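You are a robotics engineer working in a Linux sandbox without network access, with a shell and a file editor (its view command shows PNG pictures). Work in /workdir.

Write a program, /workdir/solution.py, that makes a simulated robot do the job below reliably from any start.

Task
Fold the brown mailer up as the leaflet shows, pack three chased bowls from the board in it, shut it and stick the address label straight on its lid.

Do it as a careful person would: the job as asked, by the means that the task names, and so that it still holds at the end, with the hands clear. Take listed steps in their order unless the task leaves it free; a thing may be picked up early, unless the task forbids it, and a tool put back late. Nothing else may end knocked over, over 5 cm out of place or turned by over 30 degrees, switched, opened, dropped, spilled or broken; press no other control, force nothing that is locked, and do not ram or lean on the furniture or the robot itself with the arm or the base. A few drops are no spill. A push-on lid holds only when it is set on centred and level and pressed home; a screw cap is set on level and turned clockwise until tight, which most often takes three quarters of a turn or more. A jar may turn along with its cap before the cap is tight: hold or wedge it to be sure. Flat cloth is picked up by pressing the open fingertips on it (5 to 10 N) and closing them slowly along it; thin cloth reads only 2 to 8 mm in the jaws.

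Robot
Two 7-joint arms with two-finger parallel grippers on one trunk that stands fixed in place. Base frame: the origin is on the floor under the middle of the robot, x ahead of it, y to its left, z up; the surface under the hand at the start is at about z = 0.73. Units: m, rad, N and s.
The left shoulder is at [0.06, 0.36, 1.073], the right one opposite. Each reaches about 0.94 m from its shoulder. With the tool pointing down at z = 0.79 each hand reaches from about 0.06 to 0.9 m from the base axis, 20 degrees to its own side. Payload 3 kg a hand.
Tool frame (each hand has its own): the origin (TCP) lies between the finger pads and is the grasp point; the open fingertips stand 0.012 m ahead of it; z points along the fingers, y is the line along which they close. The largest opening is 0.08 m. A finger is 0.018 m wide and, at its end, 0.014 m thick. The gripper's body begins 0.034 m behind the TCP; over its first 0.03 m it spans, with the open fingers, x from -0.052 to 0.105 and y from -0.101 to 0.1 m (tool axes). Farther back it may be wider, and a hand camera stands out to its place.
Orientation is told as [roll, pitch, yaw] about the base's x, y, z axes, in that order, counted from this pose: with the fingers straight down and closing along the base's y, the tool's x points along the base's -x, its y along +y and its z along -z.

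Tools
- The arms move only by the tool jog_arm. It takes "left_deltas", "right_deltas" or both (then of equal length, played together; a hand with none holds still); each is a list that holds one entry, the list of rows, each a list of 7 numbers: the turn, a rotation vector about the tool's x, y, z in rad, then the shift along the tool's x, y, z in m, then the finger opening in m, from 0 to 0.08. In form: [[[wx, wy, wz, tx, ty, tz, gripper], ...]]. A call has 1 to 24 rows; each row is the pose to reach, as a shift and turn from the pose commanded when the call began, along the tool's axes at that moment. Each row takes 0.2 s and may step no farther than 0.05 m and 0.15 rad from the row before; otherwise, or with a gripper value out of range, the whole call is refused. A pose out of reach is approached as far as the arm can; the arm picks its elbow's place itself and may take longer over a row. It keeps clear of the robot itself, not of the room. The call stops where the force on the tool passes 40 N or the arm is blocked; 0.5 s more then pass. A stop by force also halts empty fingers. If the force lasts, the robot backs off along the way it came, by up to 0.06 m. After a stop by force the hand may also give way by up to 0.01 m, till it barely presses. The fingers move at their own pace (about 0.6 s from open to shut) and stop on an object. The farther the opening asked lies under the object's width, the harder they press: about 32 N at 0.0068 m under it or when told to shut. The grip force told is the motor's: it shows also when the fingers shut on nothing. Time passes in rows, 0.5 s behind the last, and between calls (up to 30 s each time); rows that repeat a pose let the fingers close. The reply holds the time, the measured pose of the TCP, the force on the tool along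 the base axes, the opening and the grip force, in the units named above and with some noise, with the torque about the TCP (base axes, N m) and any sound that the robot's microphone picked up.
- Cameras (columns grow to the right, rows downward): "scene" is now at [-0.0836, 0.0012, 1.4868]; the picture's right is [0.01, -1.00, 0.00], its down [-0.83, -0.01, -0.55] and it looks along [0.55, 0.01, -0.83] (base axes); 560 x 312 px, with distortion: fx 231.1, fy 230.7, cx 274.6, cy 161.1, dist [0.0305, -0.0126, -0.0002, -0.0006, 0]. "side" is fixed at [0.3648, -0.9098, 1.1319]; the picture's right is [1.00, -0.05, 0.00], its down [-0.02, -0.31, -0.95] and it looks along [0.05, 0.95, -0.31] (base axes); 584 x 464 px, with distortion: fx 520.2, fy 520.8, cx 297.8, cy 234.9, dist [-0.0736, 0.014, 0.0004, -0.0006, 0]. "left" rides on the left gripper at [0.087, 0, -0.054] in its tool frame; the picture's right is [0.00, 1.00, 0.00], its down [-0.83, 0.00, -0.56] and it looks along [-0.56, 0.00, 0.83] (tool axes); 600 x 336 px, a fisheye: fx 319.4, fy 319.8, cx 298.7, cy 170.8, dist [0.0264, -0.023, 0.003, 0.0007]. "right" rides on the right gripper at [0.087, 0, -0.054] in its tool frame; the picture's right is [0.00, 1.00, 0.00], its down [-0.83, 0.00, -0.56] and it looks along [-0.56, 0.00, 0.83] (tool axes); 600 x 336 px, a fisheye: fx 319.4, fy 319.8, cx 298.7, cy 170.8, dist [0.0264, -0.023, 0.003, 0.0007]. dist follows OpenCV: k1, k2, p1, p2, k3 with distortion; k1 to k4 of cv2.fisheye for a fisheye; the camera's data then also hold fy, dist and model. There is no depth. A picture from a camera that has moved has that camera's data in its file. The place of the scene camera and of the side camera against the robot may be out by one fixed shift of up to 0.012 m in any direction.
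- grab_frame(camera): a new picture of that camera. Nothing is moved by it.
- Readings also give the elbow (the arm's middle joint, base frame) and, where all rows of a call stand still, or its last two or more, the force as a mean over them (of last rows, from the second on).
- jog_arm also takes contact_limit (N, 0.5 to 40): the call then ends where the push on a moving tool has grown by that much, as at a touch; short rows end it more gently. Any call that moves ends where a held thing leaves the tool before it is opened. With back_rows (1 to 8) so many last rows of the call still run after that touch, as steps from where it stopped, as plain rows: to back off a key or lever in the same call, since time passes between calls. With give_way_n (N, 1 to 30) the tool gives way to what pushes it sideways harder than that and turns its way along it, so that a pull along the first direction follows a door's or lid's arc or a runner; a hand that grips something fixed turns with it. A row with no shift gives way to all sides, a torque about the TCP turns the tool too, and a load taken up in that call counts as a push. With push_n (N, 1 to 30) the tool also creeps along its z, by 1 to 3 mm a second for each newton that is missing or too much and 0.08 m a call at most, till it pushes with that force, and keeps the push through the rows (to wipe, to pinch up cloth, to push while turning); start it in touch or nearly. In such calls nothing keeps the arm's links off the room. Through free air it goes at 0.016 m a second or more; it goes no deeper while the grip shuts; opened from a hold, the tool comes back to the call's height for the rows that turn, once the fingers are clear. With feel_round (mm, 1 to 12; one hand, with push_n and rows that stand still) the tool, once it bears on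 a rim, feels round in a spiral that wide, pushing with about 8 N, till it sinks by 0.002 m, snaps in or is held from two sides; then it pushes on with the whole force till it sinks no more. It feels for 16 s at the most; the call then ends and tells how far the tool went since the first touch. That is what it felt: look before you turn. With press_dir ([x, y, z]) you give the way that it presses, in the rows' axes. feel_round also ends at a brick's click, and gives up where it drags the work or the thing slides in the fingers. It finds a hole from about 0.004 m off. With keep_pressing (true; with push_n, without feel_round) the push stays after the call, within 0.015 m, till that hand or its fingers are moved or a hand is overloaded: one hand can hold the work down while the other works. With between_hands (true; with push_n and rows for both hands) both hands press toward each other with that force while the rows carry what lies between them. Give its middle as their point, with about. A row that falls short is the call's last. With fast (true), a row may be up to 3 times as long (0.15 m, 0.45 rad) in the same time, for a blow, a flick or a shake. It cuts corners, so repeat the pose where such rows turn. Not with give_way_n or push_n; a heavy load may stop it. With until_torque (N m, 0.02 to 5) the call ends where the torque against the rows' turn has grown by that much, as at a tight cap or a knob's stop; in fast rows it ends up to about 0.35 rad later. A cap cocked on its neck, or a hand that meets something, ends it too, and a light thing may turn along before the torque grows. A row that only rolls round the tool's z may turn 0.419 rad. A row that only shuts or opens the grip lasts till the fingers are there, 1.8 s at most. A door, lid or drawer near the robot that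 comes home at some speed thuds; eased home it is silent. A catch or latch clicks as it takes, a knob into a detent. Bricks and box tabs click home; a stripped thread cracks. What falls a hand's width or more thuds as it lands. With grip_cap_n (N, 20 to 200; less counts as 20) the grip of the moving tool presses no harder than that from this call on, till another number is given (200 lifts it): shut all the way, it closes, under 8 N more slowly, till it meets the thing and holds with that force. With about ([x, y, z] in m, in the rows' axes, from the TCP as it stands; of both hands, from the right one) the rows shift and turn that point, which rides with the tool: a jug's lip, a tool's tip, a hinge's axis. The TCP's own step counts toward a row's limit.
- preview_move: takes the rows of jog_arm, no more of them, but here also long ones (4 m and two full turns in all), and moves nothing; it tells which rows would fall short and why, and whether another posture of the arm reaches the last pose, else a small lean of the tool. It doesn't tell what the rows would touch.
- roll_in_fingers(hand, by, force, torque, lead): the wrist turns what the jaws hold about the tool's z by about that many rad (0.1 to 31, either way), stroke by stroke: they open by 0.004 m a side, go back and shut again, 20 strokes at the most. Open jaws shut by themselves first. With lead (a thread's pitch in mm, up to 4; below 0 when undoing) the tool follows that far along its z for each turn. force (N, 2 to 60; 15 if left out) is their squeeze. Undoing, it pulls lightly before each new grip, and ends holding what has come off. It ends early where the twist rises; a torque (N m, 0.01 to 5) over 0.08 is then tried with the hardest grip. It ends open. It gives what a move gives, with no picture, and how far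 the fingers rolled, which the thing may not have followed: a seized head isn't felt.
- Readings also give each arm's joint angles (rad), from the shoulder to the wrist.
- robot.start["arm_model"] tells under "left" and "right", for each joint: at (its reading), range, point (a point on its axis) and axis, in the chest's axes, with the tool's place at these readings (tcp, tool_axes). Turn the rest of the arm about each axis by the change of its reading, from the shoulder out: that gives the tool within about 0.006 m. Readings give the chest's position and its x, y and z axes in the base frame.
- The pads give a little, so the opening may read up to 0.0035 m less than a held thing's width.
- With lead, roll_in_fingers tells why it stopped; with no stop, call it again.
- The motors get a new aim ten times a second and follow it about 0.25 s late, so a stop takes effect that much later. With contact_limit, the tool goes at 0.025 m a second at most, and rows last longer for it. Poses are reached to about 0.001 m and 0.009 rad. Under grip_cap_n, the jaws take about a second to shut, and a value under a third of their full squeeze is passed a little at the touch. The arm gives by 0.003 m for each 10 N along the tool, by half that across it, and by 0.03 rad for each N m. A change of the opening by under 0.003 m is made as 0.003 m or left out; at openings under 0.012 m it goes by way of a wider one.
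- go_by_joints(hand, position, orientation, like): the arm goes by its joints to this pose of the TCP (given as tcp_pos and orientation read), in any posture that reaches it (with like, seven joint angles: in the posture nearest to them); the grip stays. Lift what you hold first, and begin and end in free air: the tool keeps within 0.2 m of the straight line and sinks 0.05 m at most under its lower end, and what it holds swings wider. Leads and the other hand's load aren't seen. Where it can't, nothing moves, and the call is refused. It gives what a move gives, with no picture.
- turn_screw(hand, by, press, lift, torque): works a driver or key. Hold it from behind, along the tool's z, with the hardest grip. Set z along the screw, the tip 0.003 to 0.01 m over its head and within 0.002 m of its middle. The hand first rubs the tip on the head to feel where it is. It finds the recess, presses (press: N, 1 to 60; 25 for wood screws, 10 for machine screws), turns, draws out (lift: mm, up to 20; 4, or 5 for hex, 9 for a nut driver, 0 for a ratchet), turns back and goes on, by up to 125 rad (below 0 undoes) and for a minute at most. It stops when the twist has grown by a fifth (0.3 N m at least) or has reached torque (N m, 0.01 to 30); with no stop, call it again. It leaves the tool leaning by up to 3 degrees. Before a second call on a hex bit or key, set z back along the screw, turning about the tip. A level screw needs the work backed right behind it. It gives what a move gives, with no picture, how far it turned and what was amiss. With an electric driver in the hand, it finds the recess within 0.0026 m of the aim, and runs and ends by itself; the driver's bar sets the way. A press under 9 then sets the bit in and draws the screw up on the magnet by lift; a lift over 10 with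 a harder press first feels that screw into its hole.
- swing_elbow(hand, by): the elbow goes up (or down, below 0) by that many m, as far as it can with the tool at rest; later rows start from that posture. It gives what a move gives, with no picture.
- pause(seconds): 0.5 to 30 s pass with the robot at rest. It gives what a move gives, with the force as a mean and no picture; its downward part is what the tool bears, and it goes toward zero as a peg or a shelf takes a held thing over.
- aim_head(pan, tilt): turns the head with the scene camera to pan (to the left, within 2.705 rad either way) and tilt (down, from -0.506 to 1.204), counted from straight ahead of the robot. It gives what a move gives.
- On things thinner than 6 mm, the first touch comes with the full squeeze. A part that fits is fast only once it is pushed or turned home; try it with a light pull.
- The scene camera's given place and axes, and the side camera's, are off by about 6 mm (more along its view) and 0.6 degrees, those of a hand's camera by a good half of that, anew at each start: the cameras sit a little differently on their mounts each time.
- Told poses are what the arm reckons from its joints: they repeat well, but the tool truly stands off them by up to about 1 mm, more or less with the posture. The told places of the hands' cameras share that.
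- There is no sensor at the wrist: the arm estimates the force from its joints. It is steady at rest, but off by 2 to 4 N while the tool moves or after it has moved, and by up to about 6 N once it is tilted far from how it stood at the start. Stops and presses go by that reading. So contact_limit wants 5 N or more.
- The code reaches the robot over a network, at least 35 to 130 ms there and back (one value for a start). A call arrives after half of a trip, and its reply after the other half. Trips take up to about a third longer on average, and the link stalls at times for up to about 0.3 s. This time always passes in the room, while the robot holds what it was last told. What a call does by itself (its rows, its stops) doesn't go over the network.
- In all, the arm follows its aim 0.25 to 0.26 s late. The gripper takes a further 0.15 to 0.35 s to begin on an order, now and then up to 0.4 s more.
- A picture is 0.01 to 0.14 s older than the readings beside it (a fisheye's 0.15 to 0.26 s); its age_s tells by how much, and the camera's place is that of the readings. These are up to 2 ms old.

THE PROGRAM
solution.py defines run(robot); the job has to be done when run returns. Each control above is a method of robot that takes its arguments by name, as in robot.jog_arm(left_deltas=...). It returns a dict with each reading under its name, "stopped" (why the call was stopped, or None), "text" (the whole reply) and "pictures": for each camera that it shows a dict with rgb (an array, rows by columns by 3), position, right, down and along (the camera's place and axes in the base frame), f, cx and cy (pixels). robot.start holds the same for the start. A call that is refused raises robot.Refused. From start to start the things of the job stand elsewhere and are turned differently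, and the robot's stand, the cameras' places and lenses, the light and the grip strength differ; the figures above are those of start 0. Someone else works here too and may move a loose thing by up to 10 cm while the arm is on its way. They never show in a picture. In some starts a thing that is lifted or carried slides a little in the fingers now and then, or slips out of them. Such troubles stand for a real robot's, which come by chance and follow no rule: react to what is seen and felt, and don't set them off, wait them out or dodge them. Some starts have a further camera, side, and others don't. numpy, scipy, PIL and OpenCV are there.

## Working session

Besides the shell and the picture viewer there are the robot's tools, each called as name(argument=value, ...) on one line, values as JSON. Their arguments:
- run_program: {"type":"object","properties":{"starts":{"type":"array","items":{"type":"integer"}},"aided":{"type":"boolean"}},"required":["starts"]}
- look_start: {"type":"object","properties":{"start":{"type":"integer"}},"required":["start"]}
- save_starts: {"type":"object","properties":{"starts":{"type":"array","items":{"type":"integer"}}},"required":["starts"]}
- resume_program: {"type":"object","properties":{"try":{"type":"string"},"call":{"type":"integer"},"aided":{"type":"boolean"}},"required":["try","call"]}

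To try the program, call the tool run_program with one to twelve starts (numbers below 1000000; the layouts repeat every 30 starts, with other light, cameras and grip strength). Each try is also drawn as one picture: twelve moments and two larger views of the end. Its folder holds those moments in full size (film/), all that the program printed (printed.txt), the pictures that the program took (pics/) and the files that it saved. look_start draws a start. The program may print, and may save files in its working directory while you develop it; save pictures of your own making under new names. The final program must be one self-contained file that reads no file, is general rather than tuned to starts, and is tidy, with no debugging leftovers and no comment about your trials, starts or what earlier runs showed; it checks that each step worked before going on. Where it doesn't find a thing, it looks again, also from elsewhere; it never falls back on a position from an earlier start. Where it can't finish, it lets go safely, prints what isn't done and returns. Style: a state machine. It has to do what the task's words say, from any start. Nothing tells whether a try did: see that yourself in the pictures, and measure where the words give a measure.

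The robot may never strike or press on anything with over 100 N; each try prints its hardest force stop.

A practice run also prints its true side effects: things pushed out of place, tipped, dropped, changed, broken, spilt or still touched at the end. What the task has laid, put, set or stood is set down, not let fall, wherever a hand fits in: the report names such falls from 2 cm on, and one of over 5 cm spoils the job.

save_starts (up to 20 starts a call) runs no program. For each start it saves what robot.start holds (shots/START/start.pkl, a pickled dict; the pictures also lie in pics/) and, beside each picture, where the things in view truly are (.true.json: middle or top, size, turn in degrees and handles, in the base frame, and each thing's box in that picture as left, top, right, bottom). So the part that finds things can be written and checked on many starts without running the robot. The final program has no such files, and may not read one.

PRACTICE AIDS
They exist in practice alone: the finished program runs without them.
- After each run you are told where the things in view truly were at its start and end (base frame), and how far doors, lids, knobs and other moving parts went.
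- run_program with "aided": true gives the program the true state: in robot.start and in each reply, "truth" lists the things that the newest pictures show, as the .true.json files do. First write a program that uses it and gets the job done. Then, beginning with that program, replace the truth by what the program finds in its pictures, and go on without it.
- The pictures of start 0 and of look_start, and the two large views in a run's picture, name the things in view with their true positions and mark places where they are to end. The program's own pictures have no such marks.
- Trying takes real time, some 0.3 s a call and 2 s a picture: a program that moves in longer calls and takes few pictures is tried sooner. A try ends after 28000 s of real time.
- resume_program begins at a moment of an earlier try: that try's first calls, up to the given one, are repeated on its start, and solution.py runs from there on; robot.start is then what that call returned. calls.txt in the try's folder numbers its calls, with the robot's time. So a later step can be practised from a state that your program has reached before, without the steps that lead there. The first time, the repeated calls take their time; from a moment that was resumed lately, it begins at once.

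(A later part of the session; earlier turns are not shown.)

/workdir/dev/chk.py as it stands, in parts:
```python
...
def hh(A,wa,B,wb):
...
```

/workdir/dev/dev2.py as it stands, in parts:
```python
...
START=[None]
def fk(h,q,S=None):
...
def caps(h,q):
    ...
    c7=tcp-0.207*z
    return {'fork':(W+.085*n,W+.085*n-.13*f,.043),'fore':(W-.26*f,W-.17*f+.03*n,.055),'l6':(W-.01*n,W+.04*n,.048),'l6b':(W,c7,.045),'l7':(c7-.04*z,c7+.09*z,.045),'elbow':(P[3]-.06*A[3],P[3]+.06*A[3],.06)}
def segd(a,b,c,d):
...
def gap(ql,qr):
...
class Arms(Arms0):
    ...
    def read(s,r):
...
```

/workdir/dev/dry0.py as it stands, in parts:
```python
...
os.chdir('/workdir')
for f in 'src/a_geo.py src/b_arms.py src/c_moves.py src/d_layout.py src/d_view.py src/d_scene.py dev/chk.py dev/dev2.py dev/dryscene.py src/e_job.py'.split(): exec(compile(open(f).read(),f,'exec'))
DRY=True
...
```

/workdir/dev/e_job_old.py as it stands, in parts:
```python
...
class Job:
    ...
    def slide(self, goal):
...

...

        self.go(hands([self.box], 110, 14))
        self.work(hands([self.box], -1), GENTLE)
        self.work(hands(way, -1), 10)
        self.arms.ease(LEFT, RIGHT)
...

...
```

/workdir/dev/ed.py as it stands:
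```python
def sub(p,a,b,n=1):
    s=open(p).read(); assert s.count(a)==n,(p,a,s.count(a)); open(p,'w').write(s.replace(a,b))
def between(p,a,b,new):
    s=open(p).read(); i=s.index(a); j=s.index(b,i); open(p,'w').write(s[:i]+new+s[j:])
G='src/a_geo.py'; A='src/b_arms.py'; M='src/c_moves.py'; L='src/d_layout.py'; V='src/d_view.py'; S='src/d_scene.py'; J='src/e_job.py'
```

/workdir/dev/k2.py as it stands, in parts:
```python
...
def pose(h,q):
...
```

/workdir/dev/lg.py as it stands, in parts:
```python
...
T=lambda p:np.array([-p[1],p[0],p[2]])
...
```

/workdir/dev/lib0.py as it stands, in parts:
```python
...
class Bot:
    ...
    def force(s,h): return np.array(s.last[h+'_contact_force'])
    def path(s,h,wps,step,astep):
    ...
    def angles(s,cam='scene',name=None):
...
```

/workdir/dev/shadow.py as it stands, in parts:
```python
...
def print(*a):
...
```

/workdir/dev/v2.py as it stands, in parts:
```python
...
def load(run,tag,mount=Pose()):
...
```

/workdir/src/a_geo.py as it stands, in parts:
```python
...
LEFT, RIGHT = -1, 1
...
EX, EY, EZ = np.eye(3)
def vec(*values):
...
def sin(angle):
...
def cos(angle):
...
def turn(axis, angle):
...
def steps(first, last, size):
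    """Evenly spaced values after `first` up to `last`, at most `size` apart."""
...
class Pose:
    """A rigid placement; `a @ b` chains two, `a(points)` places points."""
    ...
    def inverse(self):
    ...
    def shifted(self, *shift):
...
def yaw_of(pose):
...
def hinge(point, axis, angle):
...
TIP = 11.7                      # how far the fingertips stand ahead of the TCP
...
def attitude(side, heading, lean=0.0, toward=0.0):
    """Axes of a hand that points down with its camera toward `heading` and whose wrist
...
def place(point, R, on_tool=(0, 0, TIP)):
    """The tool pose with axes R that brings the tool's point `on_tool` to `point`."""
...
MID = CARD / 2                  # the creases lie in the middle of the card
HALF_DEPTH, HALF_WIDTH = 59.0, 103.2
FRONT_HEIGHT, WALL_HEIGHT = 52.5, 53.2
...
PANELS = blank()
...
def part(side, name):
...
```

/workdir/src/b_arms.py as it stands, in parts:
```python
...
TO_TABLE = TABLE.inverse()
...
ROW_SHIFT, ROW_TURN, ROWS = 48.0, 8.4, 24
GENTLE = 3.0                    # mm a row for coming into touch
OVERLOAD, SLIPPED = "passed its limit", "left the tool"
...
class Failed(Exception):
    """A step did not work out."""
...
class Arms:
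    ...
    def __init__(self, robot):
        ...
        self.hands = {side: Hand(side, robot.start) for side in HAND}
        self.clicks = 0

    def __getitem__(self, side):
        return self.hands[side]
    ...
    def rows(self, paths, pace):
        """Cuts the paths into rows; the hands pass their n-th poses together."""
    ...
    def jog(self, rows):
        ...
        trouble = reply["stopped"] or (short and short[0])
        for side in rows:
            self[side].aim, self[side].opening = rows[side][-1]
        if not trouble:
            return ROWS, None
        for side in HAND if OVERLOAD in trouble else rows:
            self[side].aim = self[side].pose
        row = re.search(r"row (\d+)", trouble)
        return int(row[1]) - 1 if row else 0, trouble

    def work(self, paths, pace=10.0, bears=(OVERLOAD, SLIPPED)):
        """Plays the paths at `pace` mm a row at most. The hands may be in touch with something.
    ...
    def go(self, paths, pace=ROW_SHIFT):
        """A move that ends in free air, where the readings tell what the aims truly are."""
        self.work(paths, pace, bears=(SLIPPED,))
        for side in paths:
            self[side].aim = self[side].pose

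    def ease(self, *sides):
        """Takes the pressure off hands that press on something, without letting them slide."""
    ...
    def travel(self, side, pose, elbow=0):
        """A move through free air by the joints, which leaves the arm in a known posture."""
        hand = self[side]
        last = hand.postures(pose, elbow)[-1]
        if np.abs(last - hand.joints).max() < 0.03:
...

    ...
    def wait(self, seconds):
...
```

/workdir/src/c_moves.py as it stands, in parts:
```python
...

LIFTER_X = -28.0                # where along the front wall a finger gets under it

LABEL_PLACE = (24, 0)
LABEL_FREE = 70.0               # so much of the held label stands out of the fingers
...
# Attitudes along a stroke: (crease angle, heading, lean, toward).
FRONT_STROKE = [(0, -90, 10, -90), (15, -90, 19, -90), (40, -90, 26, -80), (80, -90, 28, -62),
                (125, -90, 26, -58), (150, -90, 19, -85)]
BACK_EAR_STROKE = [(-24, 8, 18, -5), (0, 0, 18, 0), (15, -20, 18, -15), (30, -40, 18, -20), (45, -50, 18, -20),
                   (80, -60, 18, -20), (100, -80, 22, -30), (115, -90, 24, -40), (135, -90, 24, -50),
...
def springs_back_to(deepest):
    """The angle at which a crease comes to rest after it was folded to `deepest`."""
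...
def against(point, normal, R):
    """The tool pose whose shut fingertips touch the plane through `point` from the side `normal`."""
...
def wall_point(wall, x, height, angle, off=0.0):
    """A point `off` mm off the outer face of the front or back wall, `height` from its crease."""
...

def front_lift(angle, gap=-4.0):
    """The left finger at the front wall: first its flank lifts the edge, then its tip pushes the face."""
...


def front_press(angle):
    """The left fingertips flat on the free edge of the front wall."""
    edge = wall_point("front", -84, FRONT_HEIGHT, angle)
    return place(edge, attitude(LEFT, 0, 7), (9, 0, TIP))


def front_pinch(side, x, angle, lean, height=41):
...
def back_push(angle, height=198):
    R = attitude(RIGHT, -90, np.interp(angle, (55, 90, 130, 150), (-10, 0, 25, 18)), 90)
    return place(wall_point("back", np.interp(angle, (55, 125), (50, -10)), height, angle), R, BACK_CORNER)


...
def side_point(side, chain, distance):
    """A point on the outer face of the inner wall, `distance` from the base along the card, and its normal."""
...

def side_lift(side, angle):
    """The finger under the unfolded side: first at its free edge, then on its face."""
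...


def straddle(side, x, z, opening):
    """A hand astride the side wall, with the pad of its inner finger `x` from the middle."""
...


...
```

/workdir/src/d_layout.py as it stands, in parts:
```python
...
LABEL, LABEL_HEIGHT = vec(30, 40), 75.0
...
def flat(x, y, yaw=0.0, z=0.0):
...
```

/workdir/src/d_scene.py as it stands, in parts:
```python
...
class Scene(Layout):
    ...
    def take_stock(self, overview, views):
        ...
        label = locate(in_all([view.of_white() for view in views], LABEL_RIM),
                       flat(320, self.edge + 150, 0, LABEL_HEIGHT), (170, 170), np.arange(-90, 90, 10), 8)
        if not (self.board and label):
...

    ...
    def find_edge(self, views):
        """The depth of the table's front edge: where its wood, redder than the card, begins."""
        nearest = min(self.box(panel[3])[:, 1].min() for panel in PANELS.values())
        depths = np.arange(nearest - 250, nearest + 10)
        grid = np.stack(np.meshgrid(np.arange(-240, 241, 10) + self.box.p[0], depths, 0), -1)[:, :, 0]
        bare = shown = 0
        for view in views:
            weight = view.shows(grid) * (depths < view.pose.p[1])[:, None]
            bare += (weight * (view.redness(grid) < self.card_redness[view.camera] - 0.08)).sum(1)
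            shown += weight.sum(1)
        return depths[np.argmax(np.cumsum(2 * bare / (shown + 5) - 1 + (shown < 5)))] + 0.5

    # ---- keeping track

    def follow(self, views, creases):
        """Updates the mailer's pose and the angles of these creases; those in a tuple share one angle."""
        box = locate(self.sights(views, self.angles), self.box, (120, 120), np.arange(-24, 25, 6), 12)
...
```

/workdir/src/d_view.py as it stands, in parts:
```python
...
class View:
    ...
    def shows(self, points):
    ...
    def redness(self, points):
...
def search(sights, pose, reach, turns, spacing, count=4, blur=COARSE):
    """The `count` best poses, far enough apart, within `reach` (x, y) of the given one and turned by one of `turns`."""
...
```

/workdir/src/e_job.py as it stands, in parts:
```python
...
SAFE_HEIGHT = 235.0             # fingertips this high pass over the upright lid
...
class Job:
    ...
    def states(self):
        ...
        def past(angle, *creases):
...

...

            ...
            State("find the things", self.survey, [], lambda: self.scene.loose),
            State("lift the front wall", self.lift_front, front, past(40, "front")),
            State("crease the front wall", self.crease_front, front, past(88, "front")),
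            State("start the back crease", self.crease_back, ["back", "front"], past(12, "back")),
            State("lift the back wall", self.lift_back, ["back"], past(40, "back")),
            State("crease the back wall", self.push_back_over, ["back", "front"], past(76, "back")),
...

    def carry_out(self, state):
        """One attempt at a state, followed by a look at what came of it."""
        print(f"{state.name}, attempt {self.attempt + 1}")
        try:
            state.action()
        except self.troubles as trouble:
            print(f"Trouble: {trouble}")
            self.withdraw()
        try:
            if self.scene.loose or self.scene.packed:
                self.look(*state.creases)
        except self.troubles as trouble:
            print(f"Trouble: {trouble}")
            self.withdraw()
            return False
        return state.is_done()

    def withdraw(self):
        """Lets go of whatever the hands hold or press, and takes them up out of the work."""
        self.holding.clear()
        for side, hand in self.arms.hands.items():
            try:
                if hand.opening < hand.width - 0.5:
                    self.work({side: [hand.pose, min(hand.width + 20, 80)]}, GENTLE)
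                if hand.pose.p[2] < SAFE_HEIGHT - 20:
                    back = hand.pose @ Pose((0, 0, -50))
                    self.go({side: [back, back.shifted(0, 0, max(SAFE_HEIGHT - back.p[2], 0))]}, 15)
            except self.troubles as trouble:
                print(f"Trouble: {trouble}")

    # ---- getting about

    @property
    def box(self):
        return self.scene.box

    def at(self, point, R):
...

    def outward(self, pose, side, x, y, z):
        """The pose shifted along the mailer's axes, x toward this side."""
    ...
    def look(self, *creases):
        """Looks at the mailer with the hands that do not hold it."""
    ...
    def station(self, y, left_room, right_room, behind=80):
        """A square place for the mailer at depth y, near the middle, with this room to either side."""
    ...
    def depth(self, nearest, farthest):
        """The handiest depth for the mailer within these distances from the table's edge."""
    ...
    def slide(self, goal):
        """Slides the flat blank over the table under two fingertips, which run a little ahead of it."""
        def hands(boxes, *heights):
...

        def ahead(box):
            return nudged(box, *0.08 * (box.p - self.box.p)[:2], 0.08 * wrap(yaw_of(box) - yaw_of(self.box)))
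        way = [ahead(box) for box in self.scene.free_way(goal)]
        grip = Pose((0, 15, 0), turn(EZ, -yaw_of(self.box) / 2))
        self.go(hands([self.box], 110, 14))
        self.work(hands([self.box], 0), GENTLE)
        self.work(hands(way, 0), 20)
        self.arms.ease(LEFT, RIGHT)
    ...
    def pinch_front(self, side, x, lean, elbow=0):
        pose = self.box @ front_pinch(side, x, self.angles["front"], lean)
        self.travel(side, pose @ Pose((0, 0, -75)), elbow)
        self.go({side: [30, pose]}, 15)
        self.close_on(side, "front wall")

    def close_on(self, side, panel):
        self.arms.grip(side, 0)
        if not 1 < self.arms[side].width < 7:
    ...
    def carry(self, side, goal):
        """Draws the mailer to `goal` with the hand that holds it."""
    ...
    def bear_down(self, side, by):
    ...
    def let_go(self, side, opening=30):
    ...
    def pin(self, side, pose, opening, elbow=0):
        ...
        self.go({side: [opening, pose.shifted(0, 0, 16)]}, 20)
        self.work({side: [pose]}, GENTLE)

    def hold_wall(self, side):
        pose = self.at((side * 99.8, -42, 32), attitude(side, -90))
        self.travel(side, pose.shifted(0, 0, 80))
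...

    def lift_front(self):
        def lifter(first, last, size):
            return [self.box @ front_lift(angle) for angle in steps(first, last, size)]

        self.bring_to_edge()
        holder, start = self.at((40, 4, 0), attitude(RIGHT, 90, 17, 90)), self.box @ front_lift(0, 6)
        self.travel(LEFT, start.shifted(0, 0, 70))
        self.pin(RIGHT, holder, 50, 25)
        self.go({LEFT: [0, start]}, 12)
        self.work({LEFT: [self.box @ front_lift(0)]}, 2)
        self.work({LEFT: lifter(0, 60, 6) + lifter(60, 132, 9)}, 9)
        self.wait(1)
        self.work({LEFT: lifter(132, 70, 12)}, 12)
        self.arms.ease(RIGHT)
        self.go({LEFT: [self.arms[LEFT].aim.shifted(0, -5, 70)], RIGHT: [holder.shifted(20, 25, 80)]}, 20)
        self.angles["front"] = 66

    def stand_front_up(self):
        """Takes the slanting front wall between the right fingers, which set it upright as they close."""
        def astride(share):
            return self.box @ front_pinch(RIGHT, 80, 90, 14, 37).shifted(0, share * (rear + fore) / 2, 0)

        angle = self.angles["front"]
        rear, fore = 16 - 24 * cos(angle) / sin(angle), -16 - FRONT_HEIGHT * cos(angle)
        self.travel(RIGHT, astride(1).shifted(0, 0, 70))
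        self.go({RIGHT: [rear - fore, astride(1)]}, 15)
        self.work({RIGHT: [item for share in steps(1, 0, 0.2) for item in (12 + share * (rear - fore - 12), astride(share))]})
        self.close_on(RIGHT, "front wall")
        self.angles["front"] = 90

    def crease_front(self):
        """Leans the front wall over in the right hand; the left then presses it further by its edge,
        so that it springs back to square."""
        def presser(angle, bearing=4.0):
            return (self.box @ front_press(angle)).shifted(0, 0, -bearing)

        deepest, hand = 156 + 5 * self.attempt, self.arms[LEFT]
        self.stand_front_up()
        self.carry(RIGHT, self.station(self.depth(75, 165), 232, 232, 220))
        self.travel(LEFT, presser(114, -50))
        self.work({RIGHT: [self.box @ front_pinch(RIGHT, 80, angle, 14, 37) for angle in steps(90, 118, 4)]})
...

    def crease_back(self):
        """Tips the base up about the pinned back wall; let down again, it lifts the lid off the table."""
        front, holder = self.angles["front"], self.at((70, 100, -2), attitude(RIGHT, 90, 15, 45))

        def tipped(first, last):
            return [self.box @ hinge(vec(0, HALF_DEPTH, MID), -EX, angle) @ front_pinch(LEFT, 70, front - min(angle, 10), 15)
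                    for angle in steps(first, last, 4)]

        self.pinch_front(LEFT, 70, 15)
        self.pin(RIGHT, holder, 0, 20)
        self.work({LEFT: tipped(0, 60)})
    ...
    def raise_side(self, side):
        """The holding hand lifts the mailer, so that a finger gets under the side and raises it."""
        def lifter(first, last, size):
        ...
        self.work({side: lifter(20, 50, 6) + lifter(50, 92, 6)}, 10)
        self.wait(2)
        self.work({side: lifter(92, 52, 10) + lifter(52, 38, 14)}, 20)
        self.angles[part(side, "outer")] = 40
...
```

```bash
cd /workdir; python3 dev/lg.py 071_start21 60 80 | cut -c1-130; python3 dev/lg.py 071_start19 62 80 | cut -c1-130; cat > dev/o3.py <<'E'
exec(open('/workdir/dev/dry0.py').read())
f=open('runs/071_start21/log.pkl','rb'); L=[]
while f.peek(1): L.append(pickle.load(f))
START[0]=pickle.load(open('shots/21/start.pkl','rb'))
for r in L:
    if 'meet the other' in r['text']:
        q={h:np.array(r[h+'_joint angles']) for h in('left','right')}; T={h:TO_TABLE@Pose(1000*fk(h,q[h])[2],fk(h,q[h])[3]) for h in q}
        print(gap(q['left'],q['right']),hh(T['left'],50,T['right'],0),T['left'].p,T['right'].p)
E
python3 dev/o3.py; cat dev/chk.py
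```

```text
61 l [-75.4 460.3  69.3] F[-0. -1.  1.] w0 r [-16.2 598.7  91.6] F[ 1. -1.  2.] w0 pin:2<lift_front:7
62 l [-75.5 460.3  69.3] F[-1. -0.  0.] w0 r [-16.1 599.3  26.7] F[ 0. -2.  0.] w50 pin:3<lift_front:7
64 l [-75.4 460.   69.4] F[-1. -1.  0.] w0 r [-16.8 599.3  16.4] F[ 4. -4. 12.] w50 pin:4<lift_front:7
66 l [-74.6 460.9  -0.2] F[-1. -2.  0.] w0 r [-16.8 599.3  16.4] F[ 4. -4. 12.] w50 lift_front:8
68 l [-75.6 469.6  -0.7] F[-2. -8.  2.] w0 r [-17.1 600.7  16.7] F[ 3. -1. 10.] w50 lift_front:9
72 l [-81.8 540.   40.2] F[-0. -6.  2.] w0 r [-17.  601.2  16.7] F[1. 1. 8.] w50 lift_front:10
73 l [-82.1 540.7  40.3] F[-0. -6.  1.] w0 r [-17.1 601.1  16.7] F[1. 1. 8.] w50 lift_front:11
76 l [-78.8 498.6  49.5] F[-1. -1. -0.] w0 r [-16.8 600.6  16.7] F[ 3. -1.  9.] w50 lift_front:12
77 l [-78.9 498.7  49.4] F[-1. -1. -0.] w0 r [-16.8 600.2  20.7] F[ 0. -1. -2.] w50 lift_front:13
79 l [-79.2 494.3 119.8] F[-0.  0. -1.] w0 r [  4.2 622.9  91.4] F[ 0. -1. -1.] w50 lift_front:14
63 l [-29.3 378.   69. ] F[-1. -1.  2.] w0 r [ 42.2 509.7  90.9] F[ 1. -0.  1.] w0 pin:2<lift_front:7
64 l [-29.4 377.9  69.1] F[-1. -1.  2.] w0 r [ 42.1 509.9  27.6] F[ 1. -1.  2.] w50 pin:3<lift_front:7
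66 l [-29.3 377.7  69.2] F[-1. -2.  2.] w0 r [ 42.4 510.6  16.7] F[ 5. -5. 18.] w50 pin:4<lift_front:7
68 l [-30.2 378.4  -0.1] F[-0. -0.  1.] w0 r [ 42.4 510.6  16.7] F[ 5. -5. 18.] w50 lift_front:8
69 l [-29.1 385.8  -1.7] F[-1. -5.  0.] w0 r [ 42.3 511.9  16.7] F[ 4. -2. 16.] w50 lift_front:9
74 l [-28.2 458.1  41.5] F[-3. -5.  5.] w0 r [ 42.4 513.   17. ] F[ 4.  2. 16.] w50 lift_front:10
75 l [-28.2 458.2  41.4] F[-3. -6.  5.] w0 r [ 42.4 513.1  16.9] F[ 3.  3. 14.] w50 lift_front:11
77 l [-29.9 415.6  50. ] F[-2.  0.  0.] w0 r [ 42.4 513.1  16.9] F[ 3.  3. 15.] w50 lift_front:12
79 l [-29.9 415.7  50. ] F[-2.  0.  0.] w0 r [ 43.3 512.9  20.4] F[ 3.  1. -0.] w50 lift_front:13
80 l [-29.7 410.2 119.2] F[-1. -1. -1.] w0 r [ 62.8 535.7  91.3] F[ 1. -1.  0.] w50 lift_front:14
(50, 'fork', 'fork') (np.float64(43.229220759900855), 'wrist/body2') [-277.   542.5   14.2] [-87.8 487.3 160.4]
(52, 'fork', 'fork') (np.float64(44.33331885314577), 'wrist/body2') [-276.8  543.    12.1] [-86.6 487.9 161.1]
(51, 'fork', 'fork') (np.float64(42.386791658211806), 'wrist/body2') [-276.8  542.3   11.8] [-88.8 488.4 163. ]

# ---- dev only: clearance checks
def _poly_pts(P,d=3.0):
    xy=P[:,:2]; lo=xy.min(0); hi=xy.max(0); out=[]
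    for a,b in zip(xy,np.roll(xy,-1,0)):
        n=max(2,int(np.linalg.norm(b-a)/d)); out+=list(np.linspace(a,b,n,endpoint=False))
    for x in np.arange(lo[0]+3,hi[0],6):
        for y in np.arange(lo[1]+3,hi[1],6):
            if cv2.pointPolygonTest(xy.astype(np.float32),(float(x),float(y)),False)>0: out.append((x,y))
    out=np.array(out); return np.c_[out,np.full(len(out),MID)]
PPTS={n:_poly_pts(v[3]) for n,v in PANELS.items()}
BOXN=['tip','tip','fin','fin','fin2','fin2','body','body2','block','stalk','cam','wrist']
def box_sdf(P,B):
    c=(B[:,0]+B[:,1])/2; h=(B[:,1]-B[:,0])/2
    q=np.abs(P[:,None,:]-c)-h
    d=np.linalg.norm(np.maximum(q,0),axis=2)+np.minimum(q.max(2),0)
    q=np.stack([np.hypot(P[:,0],P[:,1])-44,q[:,-1,2]],1)
    d[:,-1]=np.linalg.norm(np.maximum(q,0),axis=1)+np.minimum(q.max(1),0)
    return d
_hp={}
def hand_pts(w):
    w=round(w)
    if w not in _hp:
        out=[];lab=[]
        for i,(lo,hi) in enumerate(hand_boxes(w)[:-1]):
            g=np.stack(np.meshgrid(*[np.linspace(a,b,max(2,int((b-a)/9)+1)) for a,b in zip(lo,hi)],indexing='ij'),-1).reshape(-1,3)
            e=((np.abs(g-lo)<1e-6)|(np.abs(g-hi)<1e-6)).sum(1)>=2
            out+=list(g[e]); lab+=[i]*e.sum()
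        for z in np.linspace(-108,-270,10):
            for a in range(0,360,24): out.append((44*cos(a),44*sin(a),z)); lab.append(11)
        _hp[w]=(np.array(out),np.array(lab))
    return _hp[w]
def hh(A,wa,B,wb):
    best=(1e9,'')
    for (A,wa,B,wb,sw) in ((A,wa,B,wb,0),(B,wb,A,wa,1)):
        P,l=hand_pts(wa); d=box_sdf((B.inverse()@A)(P),hand_boxes(wb)); i,j=np.unravel_index(d.argmin(),d.shape)
        n=(BOXN[l[i]],BOXN[j])
        if d[i,j]<best[0]: best=(d[i,j],'/'.join(n[::-1] if sw else n))
    return best
def hcard(T,w,angles,frame=Pose(),skip=()):
    """clearance of each panel to the hand; fingers are ignored on the panels in skip"""
    F=fold(angles); out={}; B=hand_boxes(w); Ti=T.inverse()@frame
    for n in PANELS:
        d=box_sdf((Ti@F[n])(PPTS[n]),B).min(0)-MID
        if n in skip: d[:6]=1e3
        out[n]=(d.min(),BOXN[d.argmin()])
    return out
def worst(d,k=2):
    return ' '.join(f'{n}:{v[1]}={v[0]:.0f}' for n,v in sorted(d.items(),key=lambda t:t[1][0])[:k])
def henv(T,w):
    P,l=hand_pts(w); Q=T(P); m=l>=2
    lo=Q[m][:,2].min(); low=Q[Q[:,2]<85]; low2=Q[Q[:,2]<38]
    return lo,(low[:,0].min(),low[:,0].max()) if len(low) else (0,0),(low2[:,0].min(),low2[:,0].max()) if len(low2) else (0,0)
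```

```bash
cd /workdir; python3 - <<'E'
exec(open('dev/ed.py').read())
# --- moves
between(M,'LIFTER_X =','LABEL_PLACE','''LIFTER_X, LIFTER_LEAN = 42.0, 10.0      # where the right hand takes the front wall, and how far it leans outward

''')
between(M,'FRONT_STROKE =','BACK_EAR_STROKE','')
between(M,'def front_lift(','def front_press(','''def front_lift(angle, opening=80.0, gap=-3.0):
    """The right hand astride the front wall, which it lifts by its free edge with the near pad."""
    R = turn(EX, np.interp(angle, (0, 20, 40, 70, 90), (13, 22, 22, 10, 0))) @ attitude(RIGHT, 0, LIFTER_LEAN)
    edge = wall_point("front", LIFTER_X, FRONT_HEIGHT + gap * np.interp(angle, (35, 62), (1, 0)), angle)
    return place(edge, R, (0, opening / 2, TIP - np.interp(angle, (55, 90), (11, 27.5))))


''')
sub(M,'return place(edge, attitude(LEFT, 0, 7), (9, 0, TIP))','return place(edge, attitude(LEFT, 0))')
sub(M,'"front", -84, FRONT_HEIGHT','"front", -86, FRONT_HEIGHT')
sub(M,'(55, 125), (50, -10))','(55, 125), (55, 20))')
between(M,'def side_lift(','def straddle(','''def tipping(angle):
    """Tips the mailer backward about the crease of its back wall."""
    return hinge(vec(0, HALF_DEPTH, MID), -EX, angle)


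def side_lift(side, angle, tipped=0.0):
    """The finger under the unfolded side: first its flank at the free edge, then its tip on the face."""
    R = attitude(side, -180, np.interp(angle, (20, 40, 60), (22, 30, 36)), np.interp(angle, (30, 60), (0, -35)))
    if angle <= 50:
        edge = side_point(side, (angle, 0, 0), 112.8)[0] + (0, -20, 80 * sin(tipped))
        return place(edge, R, (9, 0, TIP - 19))
    point, normal = side_point(side, (angle, 0, 0), 96)
    return against(point + (0, -15, 0), normal, R)


''')
# --- arms: trail
sub(A,'        self.clicks = 0\n','        self.clicks = 0\n        self.trail = []     # the aims passed since the last move through free air\n')
sub(A,'''        for side in rows:
            self[side].aim, self[side].opening = rows[side][-1]
        if not trouble:
            return ROWS, None
        for side in HAND if OVERLOAD in trouble else rows:
            self[side].aim = self[side].pose
        row = re.search(r"row (\\d+)", trouble)
        return int(row[1]) - 1 if row else 0, trouble
''','''        row = trouble and re.search(r"row (\\d+)", trouble)
        played = ROWS if not trouble else int(row[1]) - 1 if row else 0
        self.trail.append({side: [self[side].aim] + [pose for pose, _ in rows[side][:played]] for side in rows})
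        for side in rows:
            self[side].aim, self[side].opening = rows[side][-1]
        for side in () if not trouble else HAND if OVERLOAD in trouble else rows:
            self[side].aim = self[side].pose
        return played, trouble
''')
sub(A,'''        self.work(paths, pace, bears=(SLIPPED,))
        for side in paths:
            self[side].aim = self[side].pose
''','''        self.trail = []
        self.work(paths, pace, bears=(SLIPPED,))
        self.trail = []
        for side in paths:
            self[side].aim = self[side].pose

    def retrace(self):
        """Takes the hands back the way they came, so that bent card unbends."""
        trail, self.trail = self.trail, []
        for paths in trail[::-1]:
            self.work({side: path[::-1] for side, path in paths.items()}, 20)
''')
sub(A,'''        hand = self[side]
        last = hand.postures''','''        hand, self.trail = self[side], []
        last = hand.postures''')
# --- scene
between(S,'        nearest = min(self.box(panel[3])','    # ---- keeping track','''        nearest = min(self.box(panel[3])[:, 1].min() for panel in PANELS.values())
        depths = np.arange(nearest - 250, nearest + 20)
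        grid = np.stack(np.meshgrid(np.arange(-240, 241, 10) + self.box.p[0], depths, 0), -1)[:, :, 0]
        wood = shown = 0
        for view in views:
            weight = view.shows(grid) * (depths < view.pose.p[1])[:, None]
            wood += (weight * (view.redness(grid) > self.card_redness[view.camera] - 0.08)).sum(1)
            shown += weight.sum(1)
        rise = np.correlate(wood / (shown + 5), [-1 / 30] * 30 + [1 / 10] * 10)
        if rise.max() < 0.5:
            raise Failed("the table's edge is not to be seen")
        return depths[rise.argmax() + 30] - 0.5

''')
sub(S,'flat(320, self.edge + 150, 0, LABEL_HEIGHT), (170, 170)','flat(320, self.edge + 150, 0, LABEL_HEIGHT), (176, 176)')
# --- job
sub(J,'self.lift_front, front, past(70, "front")' if False else 'self.lift_front, front, past(40, "front")','self.lift_front, front, lambda: self.holding')
sub(J,'["back"], past(40, "back")','["back"], past(33, "back")')
sub(J,'''            print(f"Trouble: {trouble}")
            self.withdraw()
        try:''','''            print(f"Trouble: {trouble}")
            self.attempting(self.arms.retrace)
            self.withdraw()
        try:''')
between(J,'    def carry_out(self, state):','    # ---- getting about','''    def carry_out(self, state):
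        """One attempt at a state, followed by a look at what came of it."""
        print(f"{state.name}, attempt {self.attempt + 1}")
        if not self.succeeds(state.action):
            self.withdraw()
        if (self.scene.loose or self.scene.packed) and not self.succeeds(self.look, *state.creases):
            self.withdraw()
            return False
        return state.is_done()

    def succeeds(self, action, *arguments):
        try:
            action(*arguments)
        except self.troubles as trouble:
            print(f"Trouble: {trouble}")
            return False
        return True

    def withdraw(self):
        """Backs out of the last stroke, lets go of what the hands hold or press and takes them up out of the work."""
        def lift(side):
            hand = self.arms[side]
            if hand.opening < hand.width - 0.5:
                self.work({side: [hand.pose, min(hand.width + 20, 80)]}, GENTLE)
            if hand.pose.p[2] < SAFE_HEIGHT - 20:
                back = hand.pose @ Pose((0, 0, -50))
                self.go({side: [back, back.shifted(0, 0, max(SAFE_HEIGHT - back.p[2], 0))]}, 15)

        self.succeeds(self.arms.retrace)
        for side in sorted(HAND, key=lambda side: (side in self.holding, -self.arms[side].pose.p[2])):
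            self.succeeds(lift, side)
        self.holding.clear()

''')
between(J,'        """Slides the flat blank over','        def ahead(box):','''        """Slides the flat blank over the table under a fingertip on each side; they run a little ahead of it."""
        def hands(boxes, *heights):
            return {side: [0] + [box @ place((side * 130, 12 - side * skew, z), R @ attitude(side, 0))
                                 for box in boxes for z in heights] for side in HAND}

''')
sub(J,'        grip = Pose((0, 15, 0), turn(EZ, -yaw_of(self.box) / 2))\n','        skew, R = np.clip(yaw_of(self.box), -30, 30), turn(EZ, -yaw_of(self.box) / 2)\n')
sub(J,'''self.work(hands([self.box], 0), GENTLE)
        self.work(hands(way, 0), 20)''','''self.work(hands([self.box], -1), GENTLE)
        self.work(hands(way, -1), 20)''')
between(J,'    def lift_front(self):','    def crease_back(self):','''    def lift_front(self):
        """Lifts the front wall by its overhanging edge, and closes the right hand on it once it is upright."""
        def closing(opening):
            return [opening, self.box @ front_lift(92, opening)]

        first = self.angles["front"]
        if first < 25:
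            self.bring_to_edge()
        holder = self.at((-38, 25, 0), attitude(LEFT, 0, 18))
        start = self.box @ front_lift(first, gap=6 + first / 5)
        self.travel(RIGHT, start.shifted(40, 0, 80))
        self.pin(LEFT, holder, 80)
        self.go({RIGHT: [80, start.shifted(0, 0, 22)]}, 20)
        self.go({RIGHT: [start]}, GENTLE)
        if self.arms[RIGHT].pose.p[2] > start.p[2] + 3:
            raise Failed("the finger does not get past the table's edge")
        self.work({RIGHT: [self.box @ front_lift(first)]}, 2)
        self.work({RIGHT: [self.box @ front_lift(angle) for angle in steps(first, 92, 6)]
                   + [item for opening in steps(80, 12, 14) for item in closing(opening)]})
        self.arms.ease(LEFT)
        self.close_on(RIGHT, "front wall")
        self.go({LEFT: [self.outward(holder, LEFT, 30, 0, 90)]}, 30)
        self.work({RIGHT: [self.box @ front_pinch(RIGHT, LIFTER_X, 90, LIFTER_LEAN, 37)]}, GENTLE)
        self.angles["front"] = 90

    def stand_front_up(self):
        """Takes the slanting front wall between the right fingers, which set it upright as they close."""
        def astride(share):
            return self.box @ front_pinch(RIGHT, LIFTER_X, 90, LIFTER_LEAN, 37).shifted(0, share * (rear + fore) / 2, 0)

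        angle = self.angles["front"]
        rear, fore = 16 - 24 * cos(angle) / sin(angle), -16 - FRONT_HEIGHT * cos(angle)
        self.travel(RIGHT, astride(1).shifted(0, 0, 70))
        self.go({RIGHT: [rear - fore, astride(1)]}, 15)
        self.work({RIGHT: [item for share in steps(1, 0, 0.2)
                           for item in (12 + share * (rear - fore - 12), astride(share))]})
        self.close_on(RIGHT, "front wall")

    def crease_front(self):
        """Leans the front wall over in the right hand; the left then presses it further by its edge,
        so that it springs back to square."""
        def presser(angle, bearing=4.0):
            return (self.box @ front_press(angle)).shifted(0, 0, -bearing)

        deepest, hand = 153 + 3 * self.attempt, self.arms[LEFT]
        if not self.holding:
            self.stand_front_up()
        self.carry(RIGHT, self.station(self.depth(75, 165), 232, 232, 220))
        self.angles["front"] = 90
        self.look()
        upright = self.box.inverse() @ self.arms[RIGHT].pose
        self.work({RIGHT: [self.box @ hinge(vec(0, -HALF_DEPTH, MID), -EX, angle) @ upright for angle in steps(0, 28, 4)]})
        self.travel(LEFT, presser(114, -50))
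        self.go({LEFT: [0, presser(114, -10)]}, 10)
        self.work({LEFT: [presser(114, 6)]}, GENTLE)
        self.let_go(RIGHT)
        self.work({LEFT: [presser(angle) for angle in steps(114, deepest, 5)]}, 5)
        for _ in range(3):
            self.wait(1)
            self.bear_down(LEFT, np.clip(hand.pose.p[2] - presser(deepest, 0).p[2], -3, 4))
        self.wait(3)
        self.work({LEFT: [presser(angle, 1) for angle in steps(deepest, 110, 6)]}, 6)
        self.go({LEFT: [presser(98, -10), presser(95, -50)]}, 12)
        self.angles.update({"front": springs_back_to(deepest), **{part(side, "front ear"): -34 for side in HAND}})

''')
sub(J,'''        front, holder = self.angles["front"], self.at((70, 100, -2), attitude(RIGHT, 90, 15, 45))

        def tipped(first, last):
            return [self.box @ hinge(vec(0, HALF_DEPTH, MID), -EX, angle) @ front_pinch(LEFT, 70, front - min(angle, 10), 15)
                    for angle in steps(first, last, 4)]

''','''        def tipped(first, last):
            return [self.box @ tipping(angle) @ front_pinch(LEFT, 70, 89 - min(angle, 10), 15)
                    for angle in steps(first, last, 4)]

        holder = self.at((70, 100, -2), attitude(RIGHT, 90, 15, 45))
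''')
sub(J,'front_pinch(side, x, self.angles["front"], lean)','front_pinch(side, x, 89, lean)')
sub(J,'''        self.close_on(side, "front wall")

    def close_on''','''        self.close_on(side, "front wall")
        self.angles["front"] = 89

    def close_on''')
sub(J,'''        self.work({side: [pose]}, GENTLE)

    def hold_wall''','''        self.work({side: [pose]}, GENTLE)
        self.bear_down(side, np.clip((16 - self.arms[side].force[2]) / 2.5, -2, 3))

    def hold_wall''')
between(J,'        """The holding hand lifts the mailer','        self.wait(2)\n        self.work({side: lifter(92','''        """The holding hand tips the mailer back, so that a finger gets under the side and raises it."""
        def lifter(first, last, size):
            return [self.box @ side_lift(side, angle) for angle in steps(first, last, size)]

        self.hold_front(-side)
        holder, start = self.arms[-side].aim, self.box @ side_lift(side, 0, 24)
        tipped = [self.box @ tipping(angle) @ self.box.inverse() @ holder.shifted(0, 0, min(angle, 5))
                  for angle in range(0, 25, 3)]
        self.travel(side, self.outward(start, side, 35, -20, 90))
        self.go({side: [0, self.outward(start, side, 14, 0, 40)]})
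        self.work({-side: tipped}, 8)
        self.go({side: [self.outward(start, side, 14, 0, 0), start]}, 12)
        self.work({-side: tipped[-2::-1],
                   side: [self.box @ side_lift(side, 20 * share, 24 * (1 - share)) for share in steps(0, 1, 1 / 8)]}, 5)
        self.work({side: lifter(20, 50, 6) + lifter(50, 92, 6)}, 10)
''')
sub('dev/dev2.py',"'elbow':(P[3]","'body':(tcp-.07*z-.075*R[:,1],tcp-.07*z+.075*R[:,1],.03),'elbow':(P[3]")
E
python3 dev/o3.py; python3 dev/dry.py 19:413,0:215,21:494 card
```

```text
(18, 'fork', 'body') (np.float64(43.229220759900855), 'wrist/body2') [-277.   542.5   14.2] [-87.8 487.3 160.4]
(18, 'fork', 'body') (np.float64(44.33331885314577), 'wrist/body2') [-276.8  543.    12.1] [-86.6 487.9 161.1]
(18, 'fork', 'body') (np.float64(42.386791658211806), 'wrist/body2') [-276.8  542.3   11.8] [-88.8 488.4 163. ]
== 19:413 t=791 calls=268 swings=105
  feeder right: -2  @slide:13<bring_to_edge:9 
  gap: -7 fork/l7 @lift_front:17<succeeds:2 | -5 fork/l7 @close_on:1<lift_front:20 | 19 body/body @fold_tuck:9<succeeds:2 
  card right: -7 right wing:body @lift_back:8<succeeds:2 
== 0:215 t=837 calls=268 swings=122
  gap: -8 fork/l6b @lift_front:17<succeeds:2 | 10 fork/l6b @close_on:1<lift_front:20 | 4 l6/fork @fold_ear:11<fold_ears:3 | 19 body/body @fold_tuck:9<succeeds:2 
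  limit right: 0 j5 @crease_front:13<succeeds:2 | 0 j5 @let_go:1<crease_front:17 
  REACH right: -57 [ 0.3  0.8  0.4  2.  -2.8 -0.5  1.9] @crease_front:13<succeeds:2 
  table right: 0  @let_go:1<crease_front:17 
  card right: -11 front:body @let_go:4<crease_front:17 | -4 front:tip @rest:2<look:3 | -7 right wing:body @lift_back:8<succeeds:2 
  sinks: -84 right @rest:2<look:3 
  bulge: -123 right @rest:2<look:3 
  feeder right: 2  @raise_side:12<succeeds:2 
  limit left: 0 j4 @find_bowl:13<pack_bowl:9 | 0 j4 @pack_bowl:10<pack:6 
  REACH left: -15 [ 0.1 -0.   0.   3.  -0.   0.2  0.1] @find_bowl:13<pack_bowl:9 
== 21:494 t=783 calls=267 swings=100
  gap: -7 fork/l7 @lift_front:17<succeeds:2 | -5 fork/l7 @close_on:1<lift_front:20 | 19 body/body @fold_tuck:9<succeeds:2 | 17 fork/body @shut:14<succeeds:2 
  card right: -7 right wing:body @lift_back:8<succeeds:2 
```

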